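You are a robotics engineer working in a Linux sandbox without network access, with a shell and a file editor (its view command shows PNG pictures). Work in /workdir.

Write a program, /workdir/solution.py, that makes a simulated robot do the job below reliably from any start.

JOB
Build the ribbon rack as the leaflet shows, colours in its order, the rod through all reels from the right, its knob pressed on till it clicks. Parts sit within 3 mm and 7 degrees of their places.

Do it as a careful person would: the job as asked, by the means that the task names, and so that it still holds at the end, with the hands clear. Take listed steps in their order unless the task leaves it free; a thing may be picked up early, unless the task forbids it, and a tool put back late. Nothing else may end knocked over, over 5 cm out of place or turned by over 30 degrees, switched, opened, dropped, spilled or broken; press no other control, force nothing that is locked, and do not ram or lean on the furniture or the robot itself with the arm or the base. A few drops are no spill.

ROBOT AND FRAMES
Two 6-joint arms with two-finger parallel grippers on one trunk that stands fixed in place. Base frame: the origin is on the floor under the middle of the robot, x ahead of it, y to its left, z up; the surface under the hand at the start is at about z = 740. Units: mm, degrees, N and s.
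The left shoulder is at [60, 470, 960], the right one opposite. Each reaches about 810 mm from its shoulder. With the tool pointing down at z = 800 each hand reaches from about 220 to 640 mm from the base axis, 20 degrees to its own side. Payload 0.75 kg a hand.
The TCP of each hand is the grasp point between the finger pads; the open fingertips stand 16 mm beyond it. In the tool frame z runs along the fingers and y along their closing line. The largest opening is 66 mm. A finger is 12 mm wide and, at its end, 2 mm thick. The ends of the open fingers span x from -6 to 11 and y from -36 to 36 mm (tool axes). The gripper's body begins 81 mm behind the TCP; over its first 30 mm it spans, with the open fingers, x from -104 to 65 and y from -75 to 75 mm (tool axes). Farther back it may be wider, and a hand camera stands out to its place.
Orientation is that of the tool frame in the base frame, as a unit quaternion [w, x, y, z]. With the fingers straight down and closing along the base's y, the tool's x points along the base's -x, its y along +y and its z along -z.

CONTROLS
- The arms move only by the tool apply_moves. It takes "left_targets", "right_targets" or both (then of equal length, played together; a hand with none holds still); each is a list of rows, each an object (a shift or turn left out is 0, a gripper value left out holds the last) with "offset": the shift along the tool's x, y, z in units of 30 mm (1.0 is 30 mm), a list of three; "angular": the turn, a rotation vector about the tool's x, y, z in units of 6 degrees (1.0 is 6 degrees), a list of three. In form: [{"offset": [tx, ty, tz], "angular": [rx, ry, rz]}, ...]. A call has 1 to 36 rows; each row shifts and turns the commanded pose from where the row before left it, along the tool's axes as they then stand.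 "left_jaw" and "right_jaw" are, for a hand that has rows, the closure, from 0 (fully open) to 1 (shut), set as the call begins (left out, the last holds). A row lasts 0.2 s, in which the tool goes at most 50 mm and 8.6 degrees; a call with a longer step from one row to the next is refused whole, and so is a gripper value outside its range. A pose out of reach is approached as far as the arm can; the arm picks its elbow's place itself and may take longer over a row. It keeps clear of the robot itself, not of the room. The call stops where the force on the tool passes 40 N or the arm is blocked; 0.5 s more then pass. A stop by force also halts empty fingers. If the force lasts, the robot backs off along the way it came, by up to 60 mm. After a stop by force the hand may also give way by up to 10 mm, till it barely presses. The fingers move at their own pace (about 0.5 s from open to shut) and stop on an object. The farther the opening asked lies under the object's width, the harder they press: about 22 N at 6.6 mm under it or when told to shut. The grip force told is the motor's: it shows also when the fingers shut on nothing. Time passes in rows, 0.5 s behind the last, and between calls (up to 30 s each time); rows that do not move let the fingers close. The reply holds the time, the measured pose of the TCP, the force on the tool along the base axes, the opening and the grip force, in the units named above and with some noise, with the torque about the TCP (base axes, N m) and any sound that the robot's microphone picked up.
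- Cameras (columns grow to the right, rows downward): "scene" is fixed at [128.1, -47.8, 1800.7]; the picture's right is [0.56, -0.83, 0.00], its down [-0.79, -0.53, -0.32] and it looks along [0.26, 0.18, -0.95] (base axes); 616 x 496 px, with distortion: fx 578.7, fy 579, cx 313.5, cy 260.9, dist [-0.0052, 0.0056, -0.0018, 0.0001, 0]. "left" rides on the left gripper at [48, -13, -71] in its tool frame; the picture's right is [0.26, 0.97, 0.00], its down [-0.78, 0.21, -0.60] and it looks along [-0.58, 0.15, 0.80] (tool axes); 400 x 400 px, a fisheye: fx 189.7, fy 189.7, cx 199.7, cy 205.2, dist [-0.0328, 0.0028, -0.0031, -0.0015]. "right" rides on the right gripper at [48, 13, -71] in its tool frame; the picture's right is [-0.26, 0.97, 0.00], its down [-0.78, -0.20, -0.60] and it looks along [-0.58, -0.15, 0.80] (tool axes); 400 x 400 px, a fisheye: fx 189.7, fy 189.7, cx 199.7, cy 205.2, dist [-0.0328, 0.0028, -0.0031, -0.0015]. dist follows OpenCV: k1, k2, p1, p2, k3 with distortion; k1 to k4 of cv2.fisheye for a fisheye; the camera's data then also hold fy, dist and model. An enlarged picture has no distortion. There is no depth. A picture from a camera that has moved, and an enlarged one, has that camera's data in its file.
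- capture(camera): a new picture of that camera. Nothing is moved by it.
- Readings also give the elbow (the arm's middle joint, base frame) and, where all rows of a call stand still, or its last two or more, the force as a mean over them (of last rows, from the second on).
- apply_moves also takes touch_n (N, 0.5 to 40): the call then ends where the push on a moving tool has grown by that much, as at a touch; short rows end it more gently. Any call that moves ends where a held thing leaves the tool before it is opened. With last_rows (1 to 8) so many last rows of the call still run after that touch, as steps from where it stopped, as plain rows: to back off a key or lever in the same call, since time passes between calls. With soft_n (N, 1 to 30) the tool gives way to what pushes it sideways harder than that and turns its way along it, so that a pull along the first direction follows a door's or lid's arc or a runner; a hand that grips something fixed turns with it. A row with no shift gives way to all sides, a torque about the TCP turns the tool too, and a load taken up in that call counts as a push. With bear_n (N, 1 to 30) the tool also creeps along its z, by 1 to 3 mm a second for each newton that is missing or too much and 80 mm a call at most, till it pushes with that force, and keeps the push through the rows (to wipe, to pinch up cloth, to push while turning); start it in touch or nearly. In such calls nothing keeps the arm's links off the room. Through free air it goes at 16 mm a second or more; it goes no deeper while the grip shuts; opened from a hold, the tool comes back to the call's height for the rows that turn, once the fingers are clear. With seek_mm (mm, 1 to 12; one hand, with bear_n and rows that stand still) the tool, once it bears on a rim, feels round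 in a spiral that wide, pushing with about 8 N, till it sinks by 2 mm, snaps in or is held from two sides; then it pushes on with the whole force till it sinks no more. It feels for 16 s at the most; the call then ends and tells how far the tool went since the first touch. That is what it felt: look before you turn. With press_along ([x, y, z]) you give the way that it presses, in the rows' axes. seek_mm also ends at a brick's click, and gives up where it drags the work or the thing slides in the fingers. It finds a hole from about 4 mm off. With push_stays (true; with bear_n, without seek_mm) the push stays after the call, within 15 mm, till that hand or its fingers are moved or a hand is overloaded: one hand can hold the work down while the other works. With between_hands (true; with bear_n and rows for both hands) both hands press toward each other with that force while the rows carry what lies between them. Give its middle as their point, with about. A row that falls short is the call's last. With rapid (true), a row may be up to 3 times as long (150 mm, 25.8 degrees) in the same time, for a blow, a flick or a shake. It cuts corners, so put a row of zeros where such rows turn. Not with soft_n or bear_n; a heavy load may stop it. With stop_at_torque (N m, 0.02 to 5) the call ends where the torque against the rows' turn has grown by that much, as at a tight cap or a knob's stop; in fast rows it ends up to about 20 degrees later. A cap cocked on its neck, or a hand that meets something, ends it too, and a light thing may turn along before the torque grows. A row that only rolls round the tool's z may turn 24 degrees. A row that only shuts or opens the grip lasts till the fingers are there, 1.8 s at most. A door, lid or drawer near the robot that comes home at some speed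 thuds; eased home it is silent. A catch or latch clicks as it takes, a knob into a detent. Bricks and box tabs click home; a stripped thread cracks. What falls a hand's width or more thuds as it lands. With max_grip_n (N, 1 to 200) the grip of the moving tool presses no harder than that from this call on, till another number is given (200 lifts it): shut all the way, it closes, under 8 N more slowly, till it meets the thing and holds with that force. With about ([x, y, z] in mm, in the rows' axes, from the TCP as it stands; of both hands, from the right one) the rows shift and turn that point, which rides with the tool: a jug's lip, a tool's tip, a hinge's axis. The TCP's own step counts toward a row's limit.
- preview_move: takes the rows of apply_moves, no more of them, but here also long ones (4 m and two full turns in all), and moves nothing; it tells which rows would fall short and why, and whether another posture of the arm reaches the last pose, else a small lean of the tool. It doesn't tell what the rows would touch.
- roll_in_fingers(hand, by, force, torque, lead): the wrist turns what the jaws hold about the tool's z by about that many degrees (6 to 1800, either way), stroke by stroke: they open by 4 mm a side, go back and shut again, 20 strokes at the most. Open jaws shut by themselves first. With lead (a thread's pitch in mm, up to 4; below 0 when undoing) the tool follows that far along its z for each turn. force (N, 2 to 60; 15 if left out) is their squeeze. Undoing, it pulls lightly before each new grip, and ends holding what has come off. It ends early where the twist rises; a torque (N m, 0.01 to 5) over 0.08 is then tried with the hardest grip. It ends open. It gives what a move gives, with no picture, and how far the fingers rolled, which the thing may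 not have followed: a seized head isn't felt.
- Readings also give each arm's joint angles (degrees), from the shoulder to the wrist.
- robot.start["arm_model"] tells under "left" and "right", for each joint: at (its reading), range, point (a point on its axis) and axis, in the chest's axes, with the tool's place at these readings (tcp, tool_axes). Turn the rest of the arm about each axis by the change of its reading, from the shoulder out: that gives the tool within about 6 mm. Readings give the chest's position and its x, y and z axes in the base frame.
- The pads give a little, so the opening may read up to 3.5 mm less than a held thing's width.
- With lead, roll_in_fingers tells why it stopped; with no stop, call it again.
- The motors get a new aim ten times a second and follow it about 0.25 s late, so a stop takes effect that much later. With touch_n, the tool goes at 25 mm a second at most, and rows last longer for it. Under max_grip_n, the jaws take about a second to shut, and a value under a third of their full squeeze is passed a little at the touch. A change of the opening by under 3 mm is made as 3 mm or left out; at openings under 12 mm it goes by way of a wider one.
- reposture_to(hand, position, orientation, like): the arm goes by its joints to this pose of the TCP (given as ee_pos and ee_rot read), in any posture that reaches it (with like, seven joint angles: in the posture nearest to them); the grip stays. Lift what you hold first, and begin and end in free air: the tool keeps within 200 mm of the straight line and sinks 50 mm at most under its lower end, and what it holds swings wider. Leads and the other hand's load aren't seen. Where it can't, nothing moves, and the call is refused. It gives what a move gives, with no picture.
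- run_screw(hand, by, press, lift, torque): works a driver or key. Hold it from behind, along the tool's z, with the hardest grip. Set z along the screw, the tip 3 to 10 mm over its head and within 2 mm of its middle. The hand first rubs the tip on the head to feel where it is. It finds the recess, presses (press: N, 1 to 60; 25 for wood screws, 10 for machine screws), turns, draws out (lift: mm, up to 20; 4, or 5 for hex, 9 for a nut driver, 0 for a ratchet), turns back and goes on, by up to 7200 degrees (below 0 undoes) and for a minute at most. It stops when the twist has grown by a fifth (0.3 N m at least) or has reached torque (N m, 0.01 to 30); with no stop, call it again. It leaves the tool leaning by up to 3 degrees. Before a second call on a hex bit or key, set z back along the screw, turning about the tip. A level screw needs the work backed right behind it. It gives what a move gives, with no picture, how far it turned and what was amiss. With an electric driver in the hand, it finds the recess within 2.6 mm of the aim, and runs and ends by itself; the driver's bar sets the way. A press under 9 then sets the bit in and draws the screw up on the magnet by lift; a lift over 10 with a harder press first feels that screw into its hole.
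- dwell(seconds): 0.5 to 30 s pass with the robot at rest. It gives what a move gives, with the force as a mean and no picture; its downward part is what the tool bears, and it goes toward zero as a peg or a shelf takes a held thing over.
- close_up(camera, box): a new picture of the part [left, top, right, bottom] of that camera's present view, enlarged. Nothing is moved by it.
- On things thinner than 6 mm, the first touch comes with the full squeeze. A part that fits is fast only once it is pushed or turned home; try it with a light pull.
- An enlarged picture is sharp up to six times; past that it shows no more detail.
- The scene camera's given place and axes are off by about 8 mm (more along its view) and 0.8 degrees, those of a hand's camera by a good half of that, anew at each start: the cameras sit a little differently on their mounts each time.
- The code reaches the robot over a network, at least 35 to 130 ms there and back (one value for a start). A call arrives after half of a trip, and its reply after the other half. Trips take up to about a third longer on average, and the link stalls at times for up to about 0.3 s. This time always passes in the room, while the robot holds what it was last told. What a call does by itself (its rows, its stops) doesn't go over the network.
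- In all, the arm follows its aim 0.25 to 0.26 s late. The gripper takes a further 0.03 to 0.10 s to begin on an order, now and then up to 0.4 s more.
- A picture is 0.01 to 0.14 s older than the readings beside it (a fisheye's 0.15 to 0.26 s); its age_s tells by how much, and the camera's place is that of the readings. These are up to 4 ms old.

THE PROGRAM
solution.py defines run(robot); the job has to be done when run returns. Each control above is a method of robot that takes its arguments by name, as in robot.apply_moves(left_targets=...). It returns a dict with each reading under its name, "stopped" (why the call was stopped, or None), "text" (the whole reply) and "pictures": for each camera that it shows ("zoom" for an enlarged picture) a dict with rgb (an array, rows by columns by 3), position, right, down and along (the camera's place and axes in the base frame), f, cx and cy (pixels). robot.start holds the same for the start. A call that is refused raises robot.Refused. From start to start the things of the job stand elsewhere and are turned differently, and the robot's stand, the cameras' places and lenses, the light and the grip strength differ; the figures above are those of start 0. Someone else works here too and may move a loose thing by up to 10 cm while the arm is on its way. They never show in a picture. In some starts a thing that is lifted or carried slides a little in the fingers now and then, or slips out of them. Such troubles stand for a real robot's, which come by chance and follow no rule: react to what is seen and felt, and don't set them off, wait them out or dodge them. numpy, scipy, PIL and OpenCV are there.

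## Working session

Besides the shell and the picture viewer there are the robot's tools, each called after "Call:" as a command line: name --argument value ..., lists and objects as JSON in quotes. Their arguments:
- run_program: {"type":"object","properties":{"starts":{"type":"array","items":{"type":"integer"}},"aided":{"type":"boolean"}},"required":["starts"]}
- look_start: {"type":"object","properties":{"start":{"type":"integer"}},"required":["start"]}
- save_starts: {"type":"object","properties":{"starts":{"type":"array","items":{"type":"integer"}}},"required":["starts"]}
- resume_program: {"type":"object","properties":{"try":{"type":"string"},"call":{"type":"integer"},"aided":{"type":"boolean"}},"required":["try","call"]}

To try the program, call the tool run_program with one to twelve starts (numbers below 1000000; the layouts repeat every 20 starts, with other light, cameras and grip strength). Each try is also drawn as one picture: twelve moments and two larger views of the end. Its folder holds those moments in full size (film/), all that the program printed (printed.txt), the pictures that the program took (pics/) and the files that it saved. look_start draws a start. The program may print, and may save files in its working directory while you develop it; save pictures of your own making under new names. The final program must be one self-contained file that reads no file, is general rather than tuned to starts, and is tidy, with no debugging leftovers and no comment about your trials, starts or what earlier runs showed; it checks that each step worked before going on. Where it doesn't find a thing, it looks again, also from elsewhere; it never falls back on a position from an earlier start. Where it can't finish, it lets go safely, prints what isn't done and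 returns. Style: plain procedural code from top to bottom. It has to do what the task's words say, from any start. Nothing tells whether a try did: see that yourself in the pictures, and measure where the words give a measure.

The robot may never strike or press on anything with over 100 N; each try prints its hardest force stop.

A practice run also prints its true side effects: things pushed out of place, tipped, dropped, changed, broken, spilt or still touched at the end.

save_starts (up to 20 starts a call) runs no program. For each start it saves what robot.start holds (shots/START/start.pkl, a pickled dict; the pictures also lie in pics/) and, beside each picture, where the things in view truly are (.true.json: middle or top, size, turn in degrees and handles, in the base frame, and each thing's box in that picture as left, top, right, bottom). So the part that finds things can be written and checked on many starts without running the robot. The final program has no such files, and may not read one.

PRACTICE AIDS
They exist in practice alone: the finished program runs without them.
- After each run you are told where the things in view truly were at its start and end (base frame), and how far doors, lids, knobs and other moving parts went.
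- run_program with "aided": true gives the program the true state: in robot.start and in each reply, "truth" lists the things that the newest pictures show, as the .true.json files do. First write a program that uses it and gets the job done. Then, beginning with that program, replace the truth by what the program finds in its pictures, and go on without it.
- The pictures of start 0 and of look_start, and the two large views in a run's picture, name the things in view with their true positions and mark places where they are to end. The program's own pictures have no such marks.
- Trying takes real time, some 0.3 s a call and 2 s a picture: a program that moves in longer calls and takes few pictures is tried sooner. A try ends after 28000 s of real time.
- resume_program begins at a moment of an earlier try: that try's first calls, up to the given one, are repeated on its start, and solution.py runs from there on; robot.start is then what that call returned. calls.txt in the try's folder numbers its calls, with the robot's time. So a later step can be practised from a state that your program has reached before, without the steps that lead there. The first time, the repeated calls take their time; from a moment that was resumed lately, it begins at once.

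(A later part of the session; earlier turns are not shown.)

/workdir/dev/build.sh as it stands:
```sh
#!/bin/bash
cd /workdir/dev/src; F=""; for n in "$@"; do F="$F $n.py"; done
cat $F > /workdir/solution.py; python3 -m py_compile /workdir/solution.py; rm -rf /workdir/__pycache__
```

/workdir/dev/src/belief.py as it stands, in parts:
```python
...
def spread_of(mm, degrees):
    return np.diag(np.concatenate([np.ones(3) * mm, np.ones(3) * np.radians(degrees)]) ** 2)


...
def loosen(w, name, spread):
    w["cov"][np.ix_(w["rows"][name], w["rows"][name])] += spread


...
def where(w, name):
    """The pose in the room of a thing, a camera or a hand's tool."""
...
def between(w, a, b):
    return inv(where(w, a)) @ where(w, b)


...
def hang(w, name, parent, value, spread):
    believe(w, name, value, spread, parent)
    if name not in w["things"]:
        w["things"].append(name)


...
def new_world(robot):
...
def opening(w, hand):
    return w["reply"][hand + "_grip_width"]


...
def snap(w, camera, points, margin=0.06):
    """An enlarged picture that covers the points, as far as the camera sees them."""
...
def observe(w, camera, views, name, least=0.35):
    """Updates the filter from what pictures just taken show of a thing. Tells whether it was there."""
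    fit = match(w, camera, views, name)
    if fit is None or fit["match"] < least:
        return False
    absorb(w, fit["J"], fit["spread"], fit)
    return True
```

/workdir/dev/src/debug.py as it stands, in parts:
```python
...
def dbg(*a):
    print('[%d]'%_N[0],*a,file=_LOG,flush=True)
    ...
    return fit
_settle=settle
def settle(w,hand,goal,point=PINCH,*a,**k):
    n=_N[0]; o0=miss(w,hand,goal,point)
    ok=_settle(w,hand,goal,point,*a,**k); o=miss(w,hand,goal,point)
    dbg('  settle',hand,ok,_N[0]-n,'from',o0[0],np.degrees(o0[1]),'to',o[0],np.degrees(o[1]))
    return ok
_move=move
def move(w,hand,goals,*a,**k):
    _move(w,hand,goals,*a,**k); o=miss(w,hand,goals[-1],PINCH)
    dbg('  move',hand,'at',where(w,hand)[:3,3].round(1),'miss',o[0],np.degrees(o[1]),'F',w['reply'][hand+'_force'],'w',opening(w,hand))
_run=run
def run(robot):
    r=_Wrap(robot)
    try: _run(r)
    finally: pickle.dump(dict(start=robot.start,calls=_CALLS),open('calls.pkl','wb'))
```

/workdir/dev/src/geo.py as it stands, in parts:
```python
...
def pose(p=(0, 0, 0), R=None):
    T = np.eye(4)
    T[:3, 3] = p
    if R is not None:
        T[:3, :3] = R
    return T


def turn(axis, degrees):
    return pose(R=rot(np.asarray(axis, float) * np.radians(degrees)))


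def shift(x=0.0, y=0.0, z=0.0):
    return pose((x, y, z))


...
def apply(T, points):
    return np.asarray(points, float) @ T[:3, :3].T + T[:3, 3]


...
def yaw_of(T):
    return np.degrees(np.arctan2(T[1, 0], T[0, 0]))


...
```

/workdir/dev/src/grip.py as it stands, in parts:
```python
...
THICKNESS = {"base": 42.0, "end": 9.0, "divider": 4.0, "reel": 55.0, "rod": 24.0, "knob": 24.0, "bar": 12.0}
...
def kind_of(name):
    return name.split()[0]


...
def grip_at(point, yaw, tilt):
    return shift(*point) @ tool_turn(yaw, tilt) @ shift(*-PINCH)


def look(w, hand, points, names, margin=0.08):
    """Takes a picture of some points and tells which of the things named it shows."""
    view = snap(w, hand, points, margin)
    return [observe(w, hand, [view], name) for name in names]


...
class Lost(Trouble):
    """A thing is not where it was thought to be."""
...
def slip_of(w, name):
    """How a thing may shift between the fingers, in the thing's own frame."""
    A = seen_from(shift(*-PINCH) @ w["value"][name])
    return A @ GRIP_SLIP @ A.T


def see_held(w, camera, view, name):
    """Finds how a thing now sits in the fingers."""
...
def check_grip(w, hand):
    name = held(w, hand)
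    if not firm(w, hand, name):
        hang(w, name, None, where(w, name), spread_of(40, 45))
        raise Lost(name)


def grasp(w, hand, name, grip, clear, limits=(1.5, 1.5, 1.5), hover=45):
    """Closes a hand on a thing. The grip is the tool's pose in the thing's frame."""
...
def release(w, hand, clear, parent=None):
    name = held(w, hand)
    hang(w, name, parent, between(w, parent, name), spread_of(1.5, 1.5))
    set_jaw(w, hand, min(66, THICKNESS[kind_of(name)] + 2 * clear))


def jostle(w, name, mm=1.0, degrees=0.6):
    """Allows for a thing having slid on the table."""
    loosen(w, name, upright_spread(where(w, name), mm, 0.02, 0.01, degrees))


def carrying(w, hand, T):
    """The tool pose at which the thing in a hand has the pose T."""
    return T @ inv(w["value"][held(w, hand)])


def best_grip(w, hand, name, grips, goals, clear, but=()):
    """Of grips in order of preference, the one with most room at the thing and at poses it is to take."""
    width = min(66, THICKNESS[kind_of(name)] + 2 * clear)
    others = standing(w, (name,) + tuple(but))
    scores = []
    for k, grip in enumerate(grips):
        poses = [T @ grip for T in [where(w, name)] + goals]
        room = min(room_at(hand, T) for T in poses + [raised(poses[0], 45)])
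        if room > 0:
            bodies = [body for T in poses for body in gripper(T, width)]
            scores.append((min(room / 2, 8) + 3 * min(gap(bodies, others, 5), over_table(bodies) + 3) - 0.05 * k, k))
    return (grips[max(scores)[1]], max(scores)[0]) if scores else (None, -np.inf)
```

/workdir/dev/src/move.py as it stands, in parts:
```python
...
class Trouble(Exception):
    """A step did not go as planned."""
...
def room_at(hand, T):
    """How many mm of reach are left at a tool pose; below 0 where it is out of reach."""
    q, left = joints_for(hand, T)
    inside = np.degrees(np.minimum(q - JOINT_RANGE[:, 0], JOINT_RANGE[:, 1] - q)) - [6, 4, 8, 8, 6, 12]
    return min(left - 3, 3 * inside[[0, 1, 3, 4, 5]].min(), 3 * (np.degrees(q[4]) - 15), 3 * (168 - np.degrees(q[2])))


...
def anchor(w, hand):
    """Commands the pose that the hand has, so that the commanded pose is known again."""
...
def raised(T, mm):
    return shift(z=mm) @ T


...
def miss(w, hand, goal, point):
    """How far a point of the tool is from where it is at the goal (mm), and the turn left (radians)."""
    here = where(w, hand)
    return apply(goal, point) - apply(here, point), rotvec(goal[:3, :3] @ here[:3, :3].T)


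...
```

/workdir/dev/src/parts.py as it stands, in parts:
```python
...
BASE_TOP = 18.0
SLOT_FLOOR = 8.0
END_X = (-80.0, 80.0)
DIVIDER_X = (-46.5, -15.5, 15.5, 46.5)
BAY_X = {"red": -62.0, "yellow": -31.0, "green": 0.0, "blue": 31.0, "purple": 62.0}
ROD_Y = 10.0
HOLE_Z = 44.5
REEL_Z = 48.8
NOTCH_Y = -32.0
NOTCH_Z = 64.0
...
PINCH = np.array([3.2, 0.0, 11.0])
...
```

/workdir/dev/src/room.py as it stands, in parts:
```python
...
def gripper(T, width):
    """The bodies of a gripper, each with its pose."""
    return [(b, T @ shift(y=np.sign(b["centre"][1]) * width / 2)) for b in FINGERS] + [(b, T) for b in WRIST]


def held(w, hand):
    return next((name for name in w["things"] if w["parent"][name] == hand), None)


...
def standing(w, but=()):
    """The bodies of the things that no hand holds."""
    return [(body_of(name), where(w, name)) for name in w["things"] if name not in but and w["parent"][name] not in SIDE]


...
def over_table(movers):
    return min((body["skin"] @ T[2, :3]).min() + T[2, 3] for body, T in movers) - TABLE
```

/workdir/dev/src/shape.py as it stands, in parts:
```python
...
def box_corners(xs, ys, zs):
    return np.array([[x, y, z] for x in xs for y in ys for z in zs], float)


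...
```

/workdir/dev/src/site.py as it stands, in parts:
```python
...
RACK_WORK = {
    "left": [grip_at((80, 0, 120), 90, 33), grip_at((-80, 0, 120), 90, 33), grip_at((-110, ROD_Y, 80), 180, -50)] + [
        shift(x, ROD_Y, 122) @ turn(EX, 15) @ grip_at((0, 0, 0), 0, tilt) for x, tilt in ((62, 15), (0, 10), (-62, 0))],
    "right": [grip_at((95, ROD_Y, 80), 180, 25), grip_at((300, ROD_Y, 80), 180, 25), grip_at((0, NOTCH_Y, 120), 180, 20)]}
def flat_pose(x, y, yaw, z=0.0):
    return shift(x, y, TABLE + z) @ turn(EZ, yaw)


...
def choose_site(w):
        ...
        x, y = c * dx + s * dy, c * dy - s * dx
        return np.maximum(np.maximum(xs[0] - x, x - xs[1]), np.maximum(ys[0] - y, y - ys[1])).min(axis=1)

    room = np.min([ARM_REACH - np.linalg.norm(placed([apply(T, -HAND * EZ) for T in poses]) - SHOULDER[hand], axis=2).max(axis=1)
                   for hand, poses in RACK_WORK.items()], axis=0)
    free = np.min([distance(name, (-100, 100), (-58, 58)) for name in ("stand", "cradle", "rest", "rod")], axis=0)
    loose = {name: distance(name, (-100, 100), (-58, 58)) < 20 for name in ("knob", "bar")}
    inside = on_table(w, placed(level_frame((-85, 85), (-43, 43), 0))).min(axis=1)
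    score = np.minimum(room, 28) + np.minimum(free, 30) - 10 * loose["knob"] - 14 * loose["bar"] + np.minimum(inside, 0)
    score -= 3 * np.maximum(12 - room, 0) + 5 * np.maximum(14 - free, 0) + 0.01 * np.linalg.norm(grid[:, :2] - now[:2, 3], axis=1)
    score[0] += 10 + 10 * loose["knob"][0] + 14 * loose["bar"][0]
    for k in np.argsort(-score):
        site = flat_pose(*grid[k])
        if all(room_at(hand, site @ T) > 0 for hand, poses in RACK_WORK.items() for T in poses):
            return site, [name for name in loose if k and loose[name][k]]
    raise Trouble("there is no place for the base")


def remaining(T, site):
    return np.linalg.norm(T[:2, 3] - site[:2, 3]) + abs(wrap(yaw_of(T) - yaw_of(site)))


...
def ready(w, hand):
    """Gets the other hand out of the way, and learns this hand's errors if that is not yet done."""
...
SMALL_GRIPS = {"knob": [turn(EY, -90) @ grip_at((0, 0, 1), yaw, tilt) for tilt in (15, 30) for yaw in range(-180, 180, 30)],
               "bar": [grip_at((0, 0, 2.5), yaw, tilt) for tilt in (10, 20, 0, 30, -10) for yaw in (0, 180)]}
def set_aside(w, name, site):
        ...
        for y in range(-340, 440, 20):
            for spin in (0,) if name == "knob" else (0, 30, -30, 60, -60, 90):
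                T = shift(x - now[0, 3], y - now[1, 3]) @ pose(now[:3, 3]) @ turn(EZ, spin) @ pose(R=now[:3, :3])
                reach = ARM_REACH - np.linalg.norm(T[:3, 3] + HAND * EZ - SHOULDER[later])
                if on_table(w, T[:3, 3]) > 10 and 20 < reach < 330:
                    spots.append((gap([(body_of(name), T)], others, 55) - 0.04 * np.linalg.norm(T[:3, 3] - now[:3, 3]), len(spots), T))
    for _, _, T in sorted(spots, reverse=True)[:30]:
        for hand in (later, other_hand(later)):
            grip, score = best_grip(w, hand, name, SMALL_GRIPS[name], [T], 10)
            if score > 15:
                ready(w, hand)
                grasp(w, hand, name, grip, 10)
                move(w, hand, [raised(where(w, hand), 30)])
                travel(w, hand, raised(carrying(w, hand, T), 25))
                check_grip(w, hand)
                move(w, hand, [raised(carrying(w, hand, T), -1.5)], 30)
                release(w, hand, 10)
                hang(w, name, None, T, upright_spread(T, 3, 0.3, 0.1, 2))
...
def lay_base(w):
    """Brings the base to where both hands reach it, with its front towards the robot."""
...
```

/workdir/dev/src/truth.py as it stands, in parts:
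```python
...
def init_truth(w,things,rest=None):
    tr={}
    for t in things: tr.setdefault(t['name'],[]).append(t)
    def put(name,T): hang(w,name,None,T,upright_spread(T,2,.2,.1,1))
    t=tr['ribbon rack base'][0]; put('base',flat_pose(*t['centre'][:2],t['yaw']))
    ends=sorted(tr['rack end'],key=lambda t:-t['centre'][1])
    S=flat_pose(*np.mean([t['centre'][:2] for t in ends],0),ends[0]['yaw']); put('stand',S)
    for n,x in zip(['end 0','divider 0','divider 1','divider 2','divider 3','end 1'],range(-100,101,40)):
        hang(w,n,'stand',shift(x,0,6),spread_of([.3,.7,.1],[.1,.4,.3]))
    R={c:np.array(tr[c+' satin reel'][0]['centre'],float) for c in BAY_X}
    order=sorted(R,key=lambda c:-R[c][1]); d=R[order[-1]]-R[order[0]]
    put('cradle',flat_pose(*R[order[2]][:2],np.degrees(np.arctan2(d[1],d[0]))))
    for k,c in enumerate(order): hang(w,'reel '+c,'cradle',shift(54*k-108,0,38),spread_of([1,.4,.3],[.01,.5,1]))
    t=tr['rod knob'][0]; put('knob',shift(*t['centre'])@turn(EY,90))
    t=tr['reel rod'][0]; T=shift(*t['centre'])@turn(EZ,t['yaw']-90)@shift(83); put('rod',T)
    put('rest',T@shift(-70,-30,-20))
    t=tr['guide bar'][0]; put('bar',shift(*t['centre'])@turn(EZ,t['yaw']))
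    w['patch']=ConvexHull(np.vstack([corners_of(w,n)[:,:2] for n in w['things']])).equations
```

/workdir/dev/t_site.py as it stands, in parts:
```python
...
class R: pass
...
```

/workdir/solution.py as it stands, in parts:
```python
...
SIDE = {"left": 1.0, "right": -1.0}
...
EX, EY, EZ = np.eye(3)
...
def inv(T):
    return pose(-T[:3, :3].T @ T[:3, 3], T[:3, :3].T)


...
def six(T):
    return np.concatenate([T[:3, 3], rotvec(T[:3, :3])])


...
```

View /workdir/dev/v.png

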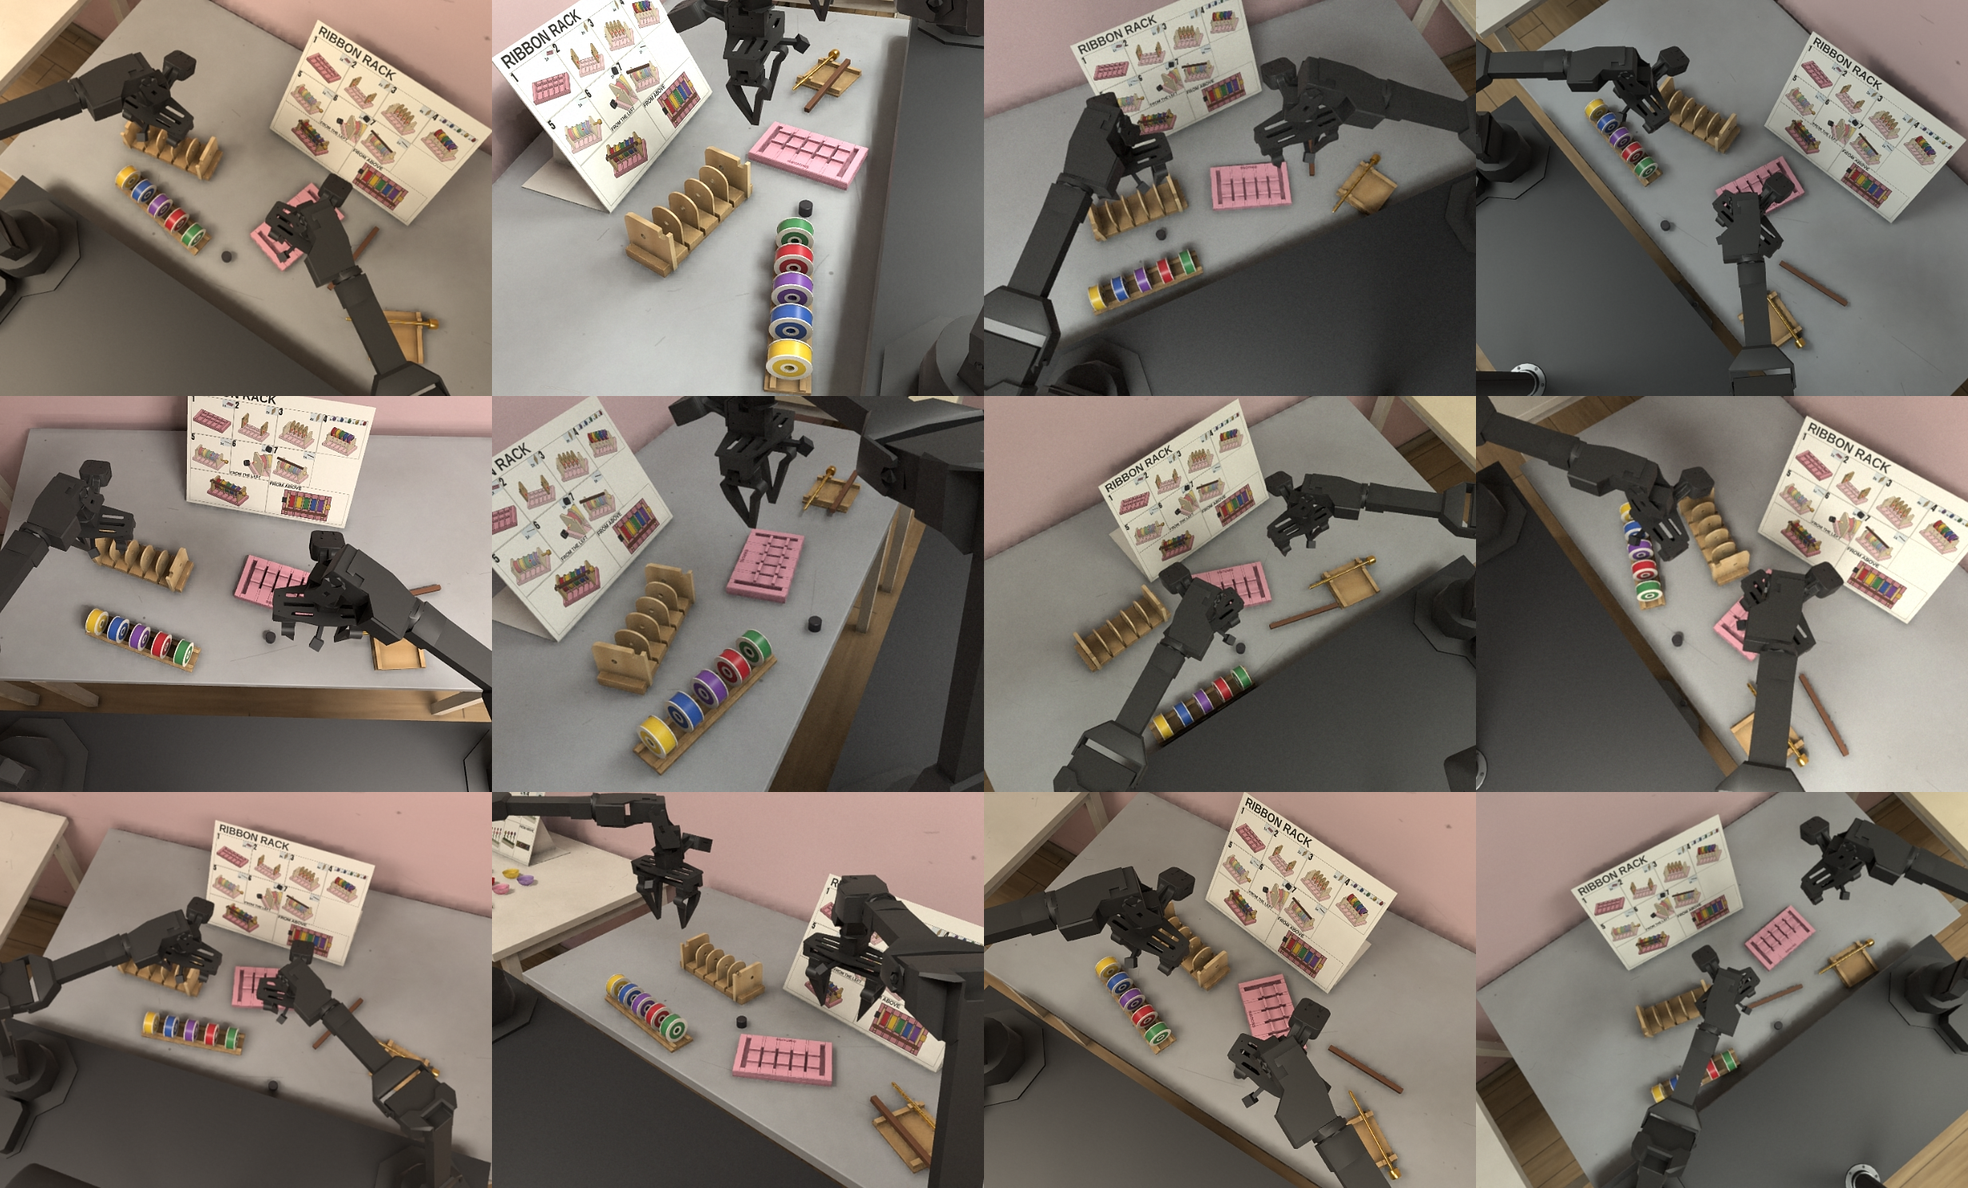

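View /workdir/dev/v2.png

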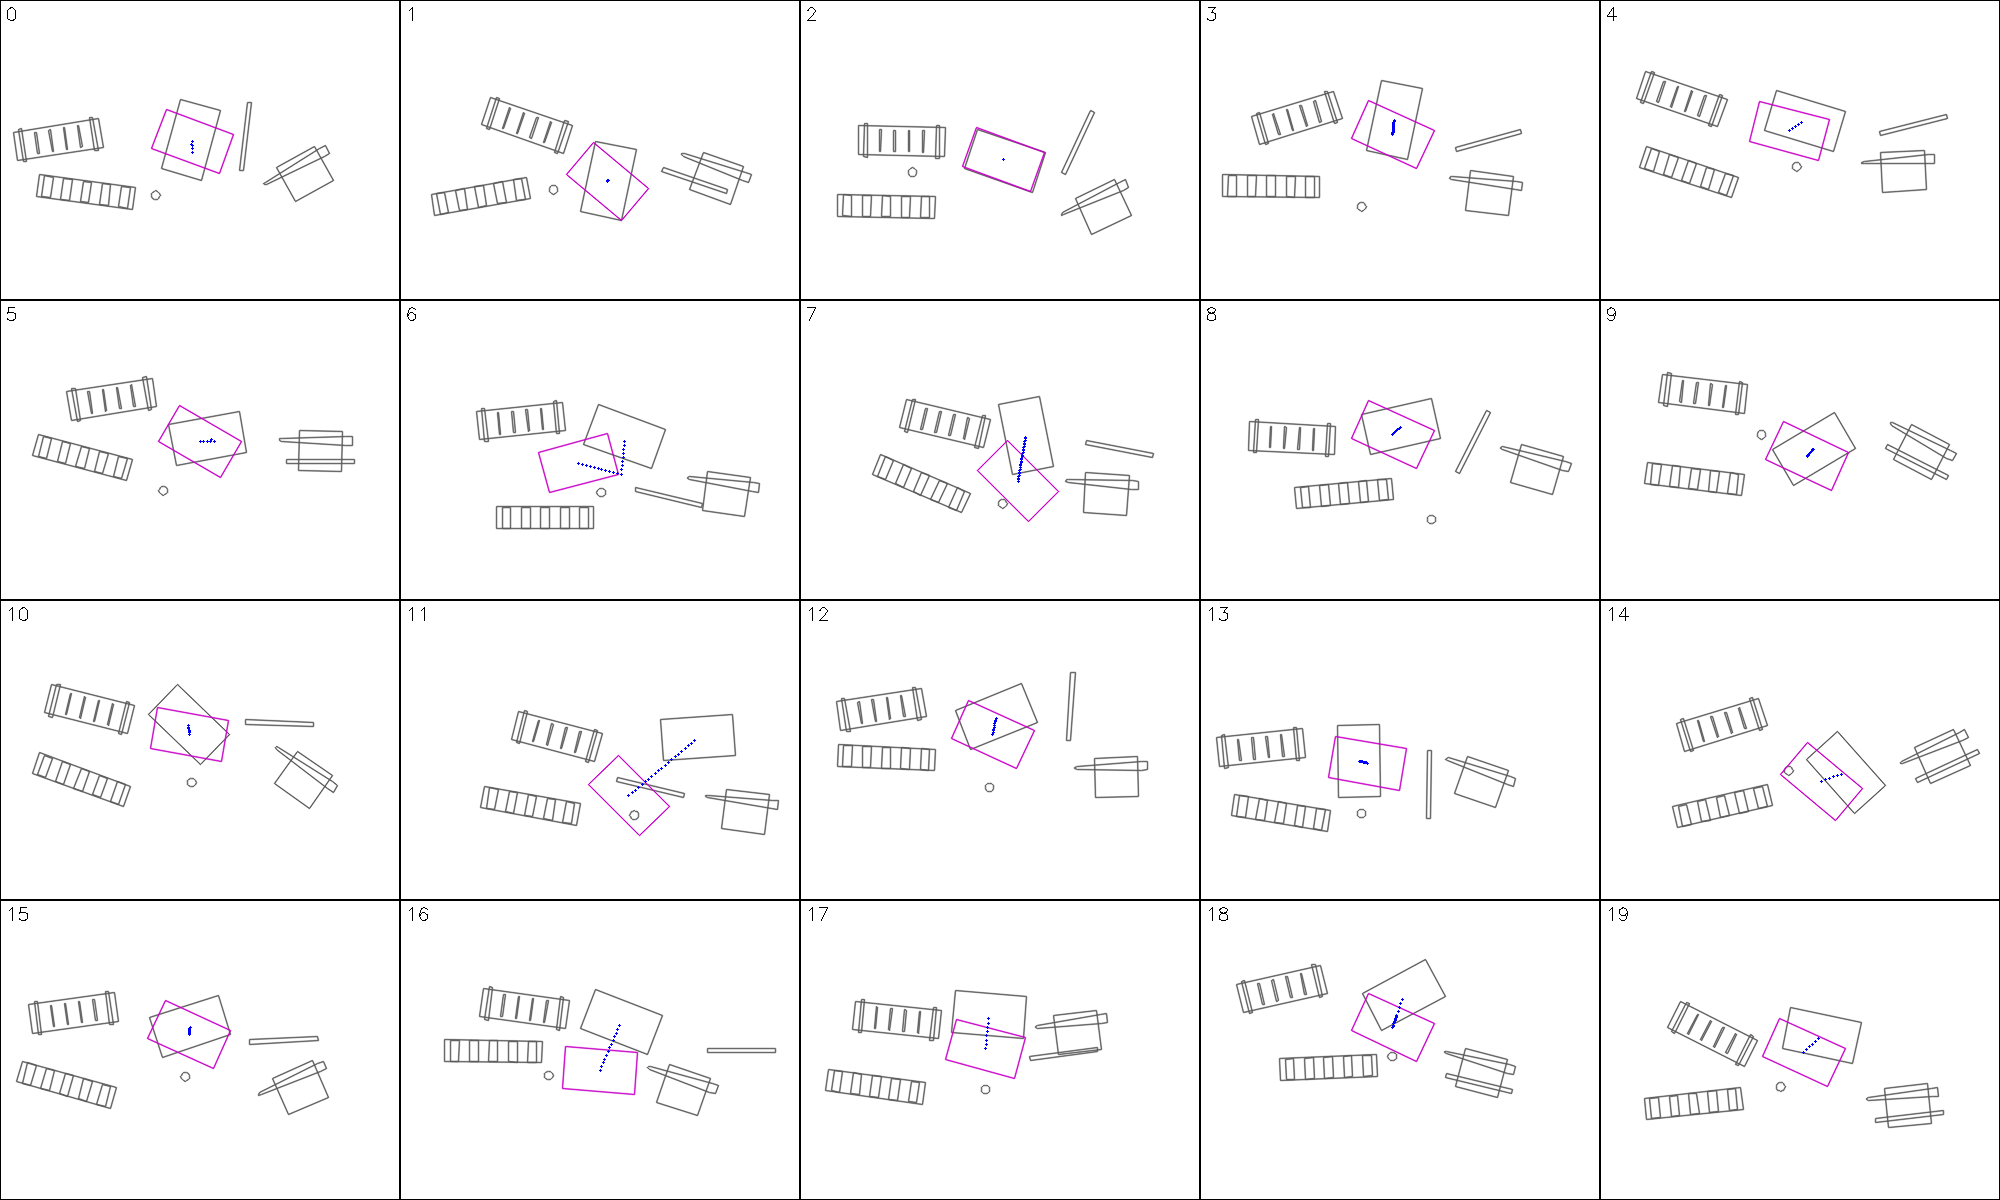

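```bash
cd /workdir/dev/src; python3 - <<'EOF'
import re
s=open('site.py').read()
old=s[s.index('    score = np.minimum(room, 28)'):s.index('def remaining')]
new='''    score = np.minimum(free, 30) - 5 * np.maximum(14 - free, 0) - 10 * loose["knob"] - 14 * loose["bar"]
    score += 2 * np.minimum(inside, 0) - 0.01 * np.linalg.norm(grid[:, :2] - now[:2, 3], axis=1)
    score[0] += 10 + 10 * loose["knob"][0] + 14 * loose["bar"][0]
    worth, best = lambda room: np.minimum(room, 28) - 3 * np.maximum(12 - room, 0), (-np.inf, None)
    for k in np.argsort(-score - worth(room)):
        if score[k] + worth(room[k]) < best[0]:
            break
        left = min(room_at(hand, flat_pose(*grid[k]) @ T) for hand, poses in RACK_WORK.items() for T in poses)
        if left > 0 and score[k] + worth(left) > best[0]:
            best = (score[k] + worth(left), k)
    if best[1] is None:
        raise Trouble("there is no place for the base")
    return flat_pose(*grid[best[1]]), [name for name in loose if best[1] and loose[name][best[1]]]


'''
s=s.replace(old,new)
s=s.replace('''            grip, score = best_grip(w, hand, name, SMALL_GRIPS[name], [T], 10)
''','''            score, grip, _ = best_grip(w, hand, name, SMALL_GRIPS[name], [T], 10)
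''')
open('site.py','w').write(s)
s=open('grip.py').read()
s=s[:s.index('def best_grip')]+'''def best_grip(w, hand, name, grips, goals, clear):
    """Of the grips, and of the poses that the thing may be given, the pair that leaves most room.
    Both come in order of preference."""
    width = min(66, THICKNESS[kind_of(name)] + 2 * clear)
    others = standing(w, (name,))

    def ease(T):
        room = min(room_at(hand, T), room_at(hand, raised(T, 45)))
        if room < 0:
            return room - 100
        bodies = gripper(T, width)
        return min(room / 2, 8) + 3 * min(gap(bodies, others, 5), over_table(bodies) + 2)

    best = (-np.inf, None, None)
    for i, grip in enumerate(grips):
        taking = ease(where(w, name) @ grip) - 0.05 * i
        for k, goal in enumerate(goals):
            if taking - 0.05 * k > best[0]:
                score = min(taking, ease(goal @ grip) - 0.05 * i) - 0.05 * k
                best = max(best, (score, grip, goal), key=lambda option: option[0])
    return best
'''
open('grip.py','w').write(s)
s=open('truth.py').read()
s=s.replace("['end 0','divider 0','divider 1','divider 2','divider 3','end 1']","['end 0','divider 3','divider 2','divider 1','divider 0','end 1']")
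open('truth.py','w').write(s)
EOF
cat > steps.py <<'EOF'


# ---------------------------------------------------------------- putting the parts in

ROD_Z = SLOT_FLOOR + HOLE_Z
SEAT = {"end 0": shift(END_X[0], 0, SLOT_FLOOR), "end 1": shift(END_X[1], 0, SLOT_FLOOR),
        **{"divider %d" % k: shift(x, ROD_Y, SLOT_FLOOR) for k, x in enumerate(DIVIDER_X)},
        **{"reel " + colour: shift(x, ROD_Y, REEL_Z) for colour, x in BAY_X.items()},
        "rod": shift(84.5, ROD_Y, ROD_Z), "knob": shift(-95, ROD_Y, ROD_Z),
        "bar": shift(0, NOTCH_Y, SLOT_FLOOR + NOTCH_Z + 6)}


def in_rack(w, hand, T):
    """The tool pose at which the part in a hand has the pose T in the rack."""
    return carrying(w, hand, where(w, "base") @ T)


def take(w, hand, name, grips, goals, clear, limits):
    """Lifts a part with the grip that suits one of its poses in the rack best, and returns that pose."""
    ready(w, hand)
    base = where(w, "base")
    score, grip, goal = best_grip(w, hand, name, grips, [base @ T for T in goals], clear)
    if score < -10:
        raise Trouble("the %s hand cannot get at the %s" % (hand, name))
    grasp(w, hand, name, grip, clear, limits)
    move(w, hand, [raised(where(w, hand), 30)], 40)
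    check_grip(w, hand)
    return inv(base) @ goal


def see_work(w, hand, corners, names=()):
    """Looks at a part of the rack, and at how the part in the hand stands to it."""
    check_grip(w, hand)
    name = held(w, hand)
    view = snap(w, hand, apply(where(w, "base"), corners))
    if not observe(w, hand, [view], "base"):
        raise Lost("base")
    if not see_held(w, hand, view, name):
        raise Trouble("the camera does not show the %s in the fingers" % name)
    for other in names:
        observe(w, hand, [view], other)


def line_up(w, hand, T, point, limits, degrees=1.2):
    """Brings a point of the part in a hand to where it is when the part has the pose T in the rack."""
    return settle(w, hand, in_rack(w, hand, T), where(w, "base"), limits, apply(w["value"][held(w, hand)], point), degrees)


def check_seat(w, hand, name, spread, corners):
    """Looks at a part that was let go, and returns how it stands to its seat."""
    jostle(w, "base")
    hang(w, name, "base", w["value"][name], spread)
    if not all(look(w, hand, apply(where(w, "base"), corners), ["base", name])):
        raise Lost(name)
    return inv(SEAT[name]) @ w["value"][name]


def seat_plate(w, name):
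    """Sets an end or a divider in its slot: the front corner goes in first and finds the slot's end."""
    hand, seat = "left", SEAT[name]
    half, height, lean = (46, 66, 4) if kind_of(name) == "end" else (30, 62, 6)
    corner, foot = -half * EY, np.array([-half * EY, half * EY])
    region = box_corners(seat[0, 3] + np.array([-45, 45]), (-58, 50), (0, 75))

    def leaning(back, depth, degrees=lean):
        return seat @ shift(0, back - half, BASE_TOP - SLOT_FLOOR - depth) @ turn(EX, degrees) @ shift(y=half)

    if held(w, hand) != name:
        take(w, hand, name, [grip_at((0, 0, height), 90, tilt) for tilt in (22, 28, 34, 16, 40)], [leaning(3, 0)], 8, (2, 1, 2))
    travel(w, hand, in_rack(w, hand, leaning(3, -30)))
    for _ in range(4):
        see_work(w, hand, region)
        move(w, hand, [in_rack(w, hand, leaning(3, -6))], 40)
        see_work(w, hand, region)
        line_up(w, hand, leaning(3, -5), corner, (0.6, 1.5, 3))
        move(w, hand, [in_rack(w, hand, T) for T in (
            leaning(3, 5), leaning(-1.5, 5.5), leaning(-1, 8, 0), leaning(0, 11.5, 0))], 20)
        jostle(w, "base")
        loosen(w, name, 3 * slip_of(w, name))
        see_work(w, hand, region)
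        if apply(between(w, "base", name), foot)[:, 2].max() < SLOT_FLOOR + 4.5:
            break
        move(w, hand, [raised(where(w, hand), 25)], 40)
    else:
        raise Trouble("the %s does not go into its slot" % name)
    release(w, hand, 6, "base")
    move(w, hand, [raised(where(w, hand), 40), where(w, "base") @ shift(25, 0, 45) @ between(w, "base", hand)])
    w["value"][name] = seat
    off = check_seat(w, hand, name, spread_of([0.3, 0.7, 2], [3, 1.5, 0.4]), region)
    if apply(off, foot)[:, 2].max() > 2.5:
        raise Trouble("the %s is not down in its slot" % name)


REEL_GRIPS = {"red": ((3, -5), (3, 0), (3, 5), (4, 10)), "purple": ((-3, 15), (-3, 20), (-3, 10))}


def seat_reel(w, name):
    """Lowers a reel, held across its width, between its two plates."""
    hand, seat = "left", SEAT[name]
    x = seat[0, 3]
    plates = [n for n in SEAT if kind_of(n) in ("end", "divider") and abs(SEAT[n][0, 3] - x) < 20]
    region = box_corners((x - 45, x + 45), (-58, 58), (0, 110))
    if held(w, hand) != name:
        ways = REEL_GRIPS.get(name.split()[1], ((0, 8), (0, 14), (0, 0), (0, -8)))
        grips = [turn(EX, lean) @ grip_at((dx, 0, 1), 0, tilt) for dx, tilt in ways for lean in (0, 10, 20, -10)]
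        take(w, hand, name, grips, [seat @ turn(EX, a) for a in (0, 10, -10, 20, -20)], 8, (1.5, 1, 1.5))
    grip = inv(w["value"][name])
    seat = max((seat @ turn(EX, a) for a in range(-30, 35, 5)), key=lambda T: min(
        room_at(hand, where(w, "base") @ raised(T, 85) @ grip), 15) - 20 * abs((T @ grip)[1, 2]))
    travel(w, hand, in_rack(w, hand, raised(seat, 85)))
    for _ in range(4):
        see_work(w, hand, region, plates)
        move(w, hand, [in_rack(w, hand, raised(seat, 70))], 40)
        see_work(w, hand, region, plates)
        faces = [apply(w["value"][n], [THICKNESS[kind_of(n)] / 2 * np.sign(x - SEAT[n][0, 3]), 0, 73])[0] for n in plates]
        above = shift(np.mean(faces) - x) @ seat
        line_up(w, hand, raised(above, 69), -29 * seat[2, :3], (0.6, 2, 4))
        move(w, hand, [in_rack(w, hand, raised(above, 50))], 25)
        see_work(w, hand, region)
        if between(w, "base", name)[2, 3] < REEL_Z + 55:
            break
        move(w, hand, [raised(where(w, hand), 22)], 40)
    else:
        raise Trouble("the %s does not go between its plates" % name)
    move(w, hand, [in_rack(w, hand, raised(seat, 25))], 30)
    move(w, hand, [in_rack(w, hand, raised(seat, -0.5))], 30)
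    release(w, hand, 8, "base")
    move(w, hand, [where(w, hand) @ shift(z=-15), raised(where(w, hand) @ shift(z=-15), 45)])
    w["value"][name] = SEAT[name]
    off = check_seat(w, hand, name, spread_of([1, 1.5, 2], [0.01, 1.5, 1.5]), region)
    if np.abs(off[:3, 3]).max() > 3:
        raise Trouble("the %s does not sit on its ribs" % name)
EOF
cat > x6.py <<'EOF'


def run(robot):
    w = new_world(robot)
    init_truth(w, robot.start['truth'])
    for hand in SIDE:
        anchor(w, hand)
    try:
        lay_base(w)
        dbg('BASE', where(w,'base')[:3,3], yaw_of(where(w,'base')))
        for name in ("end 1", "end 0", "divider 0", "divider 1", "divider 2", "divider 3"):
            dbg('STEP', name)
            seat_plate(w, name)
        for c in BAY_X:
            dbg('STEP', c)
            seat_reel(w, "reel " + c)
        print('all done')
    except Trouble as e:
        dbg('TROUBLE', repr(e)); print('TROUBLE', repr(e), _N[0])
EOF
python3 - <<'EOF'
s=open('debug.py').read()
a=s.index('_settle=settle'); b=s.index('_move=move')
s=s[:a]+'''_settle=settle
def settle(w,hand,goal,frame,limits,point=PINCH,*a,**k):
    n=_N[0]; o0=miss(w,hand,goal,point); R=frame[:3,:3].T
    ok=_settle(w,hand,goal,frame,limits,point,*a,**k); o=miss(w,hand,goal,point)
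    dbg('  settle',hand,ok,_N[0]-n,'from',R@o0[0],R@np.degrees(o0[1]),'to',R@o[0],R@np.degrees(o[1]))
    return ok
_travel=travel
def travel(w,hand,goal,*a,**k):
    t=_time.time(); _travel(w,hand,goal,*a,**k); o=miss(w,hand,goal,PINCH)
    dbg('  travel',hand,'at',where(w,hand)[:3,3].round(1),'miss',o[0],np.degrees(o[1]),'room %.0f'%room_at(hand,goal),'w',opening(w,hand),'%.1fs'%(_time.time()-t))
_set_jaw=set_jaw
def set_jaw(w,hand,width):
    _set_jaw(w,hand,width); dbg('  jaw',hand,width,opening(w,hand),w['reply'][hand+'_grip_force'])
_DEG=np.array([1,1,1,57.3,57.3,57.3])
_see_work=see_work
def see_work(w,hand,*a,**k):
    _see_work(w,hand,*a,**k); n=held(w,hand); dbg('  WORK',n,six(inv(SEAT[n])@between(w,'base',n))*_DEG)
_check_seat=check_seat
def check_seat(w,hand,name,*a,**k):
    r=_check_seat(w,hand,name,*a,**k); dbg('  SEAT',name,six(r)*_DEG); return r
'''+s[b:]
open('debug.py','w').write(s)
EOF
cd ..; python3 t_site.py; ./build.sh geo shape parts fit belief room move grip site truth steps x6 debug
```

```text
0 [440.  30.] -100 [] room [36, 42] 0.4 0.7s  | left x1 tilt 10 n23 | left x-1 tilt 10 n3
1 [340. -20.] -105 [] room [38, 29] 0.2 0.3s  | right x1 tilt 10 n18
2 [390. -10.] -105 [] room [32, 42] 0.2 1.0s  | left x-0 tilt 0 n36
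3 [460.  30.] -110 [] room [32, 30] 0.3 0.3s  | left x-2 tilt 20 n20
4 [470.  30.] -105 [] room [23, 24] 0.2 0.2s  | right x2 tilt 20 n5
5 [440.  10.] -110 [] room [28, 34] 0.2 1.7s  | right x0 tilt 0 n34 | right x1 tilt 10 n3
6 [380.  60.] -80 [] room [42, 47] 0.3 1.8s  | right x-0 tilt 0 n43 | left x-1 tilt 10 n3
7 [360. -60.] -115 [] room [13, 15] 0.2 1.5s  | right x0 tilt 0 n26
8 [450.  20.] -110 [] room [30, 35] 0.4 0.4s  | left x-2 tilt 20 n7
9 [390. -20.] -110 [] room [31, 29] 0.2 0.5s  | right x1 tilt 10 n26
10 [460.  30.] -105 [] room [29, 30] 0.2 0.2s  | right x2 tilt 30 n6
11 [290. -60.] -135 ['knob', 'bar'] room [33, 10] 0.2 0.3s  | right x1 tilt 10 n23
12 [460.  30.] -105 [] room [29, 30] 0.2 0.2s  | left x-2 tilt 20 n8
13 [370.  90.] -95 [] room [60, 30] 0.2 0.2s  | left x-1 tilt 10 n20
14 [390. -20.] -110 ['knob'] room [31, 29] 0.3 0.3s  | right x1 tilt 10 n10
15 [460.  30.] -105 [] room [29, 30] 0.4 0.4s  | left x-1 tilt 10 n7
16 [350.   0.] -95 [] room [31, 54] 0.2 0.3s  | right x1 tilt 10 n14
17 [420.  40.] -105 [] room [52, 40] 0.2 0.2s  | left x-3 tilt 38 n8
18 [480.  30.] -110 ['knob'] room [19, 17] 0.2 0.3s  | left x-34 tilt 30 n5 | left x-2 tilt 20 n10
19 [410. -10.] -110 [] room [29, 31] 0.2 0.3s  | right x1 tilt 10 n6
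```

Call:
run_program --starts '[15,8]' --aided true

```text
start 15: the program ran to its end; ended at 74 s after 41 calls; force stops 0; side effects: none; picture: runs/011_start15/film.png
truly, at the start (base frame, mm): ribbon rack base middle [483.0, 27.0, 752.0], turned -72.0 degrees; rack end middle [505.0, 450.0, 784.0], turned -82.0 degrees; rack divider middle [510.0, 411.0, 783.0], turned -82.0 degrees; rack divider middle [516.0, 371.0, 783.0], turned -82.0 degrees; rack divider middle [522.0, 332.0, 783.0], turned -82.0 degrees; rack divider middle [527.0, 292.0, 783.0], turned -82.0 degrees; rack end middle [533.0, 252.0, 784.0], turned -82.0 degrees; red satin reel middle [305.0, 319.0, 778.0], turned 74.0 degrees; yellow satin reel middle [350.0, 475.0, 778.0], turned 74.0 degrees; green satin reel middle [291.0, 267.0, 778.0], turned 74.0 degrees; blue satin reel middle [335.0, 423.0, 778.0], turned 74.0 degrees; purple satin reel middle [320.0, 371.0, 778.0], turned 74.0 degrees; reel rod middle [334.0, -255.0, 760.0], turned 24.0 degrees; guide bar middle [444.0, -233.0, 746.0], turned -87.0 degrees; rod knob middle [342.0, 41.0, 750.0], turned 9.0 degrees; reel cradle middle [320.0, 371.0, 747.0], turned -106.0 degrees
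truly, at the end (base frame, mm): ribbon rack base middle [454.0, 37.0, 752.0], turned -105.0 degrees; rack end middle [505.0, 451.0, 784.0], turned -82.0 degrees; rack divider middle [510.0, 411.0, 783.0], turned -82.0 degrees; rack divider middle [516.0, 371.0, 783.0], turned -82.0 degrees; rack divider middle [521.0, 332.0, 783.0], turned -82.0 degrees; rack divider middle [527.0, 292.0, 783.0], turned -82.0 degrees; rack end middle [434.0, -40.0, 786.0], turned -105.0 degrees; red satin reel middle [305.0, 319.0, 778.0], turned 74.0 degrees; yellow satin reel middle [350.0, 475.0, 778.0], turned 74.0 degrees; green satin reel middle [291.0, 267.0, 778.0], turned 74.0 degrees; blue satin reel middle [335.0, 423.0, 778.0], turned 74.0 degrees; purple satin reel middle [320.0, 371.0, 778.0], turned 74.0 degrees; reel rod middle [334.0, -255.0, 760.0], turned 24.0 degrees; guide bar middle [444.0, -233.0, 746.0], turned -87.0 degrees; rod knob middle [342.0, 41.0, 750.0], turned 9.0 degrees; rod rest middle [312.0, -280.0, 751.0], turned -65.0 degrees
TROUBLE Trouble("a place is out of the left hand's reach") 41

start 8: the program ran to its end; ended at 322 s after 215 calls; force stops 0; side effects: none; picture: runs/011_start8/film.png
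truly, at the start (base frame, mm): ribbon rack base middle [482.0, -3.0, 752.0], turned -77.0 degrees; rack end middle [455.0, 400.0, 784.0], turned -93.0 degrees; rack divider middle [453.0, 360.0, 783.0], turned -93.0 degrees; rack divider middle [451.0, 320.0, 783.0], turned -93.0 degrees; rack divider middle [448.0, 280.0, 783.0], turned -93.0 degrees; rack divider middle [446.0, 240.0, 783.0], turned -93.0 degrees; rack end middle [444.0, 200.0, 784.0], turned -93.0 degrees; red satin reel middle [301.0, 101.0, 778.0], turned 96.0 degrees; yellow satin reel middle [286.0, 262.0, 778.0], turned 95.0 degrees; green satin reel middle [306.0, 47.0, 778.0], turned 96.0 degrees; blue satin reel middle [291.0, 208.0, 778.0], turned 95.0 degrees; purple satin reel middle [296.0, 155.0, 778.0], turned 95.0 degrees; reel rod middle [395.0, -376.0, 760.0], turned -16.0 degrees; guide bar middle [438.0, -203.0, 746.0], turned 153.0 degrees; rod knob middle [224.0, -87.0, 750.0], turned 75.0 degrees; reel cradle middle [296.0, 155.0, 747.0], turned -85.0 degrees
truly, at the end (base frame, mm): ribbon rack base middle [452.0, 19.0, 752.0], turned -110.0 degrees; rack end middle [479.0, 94.0, 786.0], turned -110.0 degrees; rack divider middle [446.0, -28.0, 785.0], turned -110.0 degrees; rack divider middle [456.0, 1.0, 785.0], turned -110.0 degrees; rack divider middle [466.0, 30.0, 785.0], turned -110.0 degrees; rack divider middle [477.0, 59.0, 785.0], turned -110.0 degrees; rack end middle [425.0, -57.0, 786.0], turned -110.0 degrees; red satin reel middle [482.0, 74.0, 789.0], turned -20.0 degrees; yellow satin reel middle [472.0, 44.0, 789.0], turned -20.0 degrees; green satin reel middle [461.0, 14.0, 789.0], turned -20.0 degrees; blue satin reel middle [450.0, -14.0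, 789.0], turned 163.0 degrees; purple satin reel middle [439.0, -42.0, 789.0], turned -11.0 degrees; reel rod middle [395.0, -376.0, 760.0], turned -16.0 degrees; guide bar middle [438.0, -203.0, 746.0], turned 153.0 degrees; rod knob middle [224.0, -87.0, 750.0], turned 75.0 degrees; reel cradle middle [295.0, 155.0, 747.0], turned -84.0 degrees
all done
```

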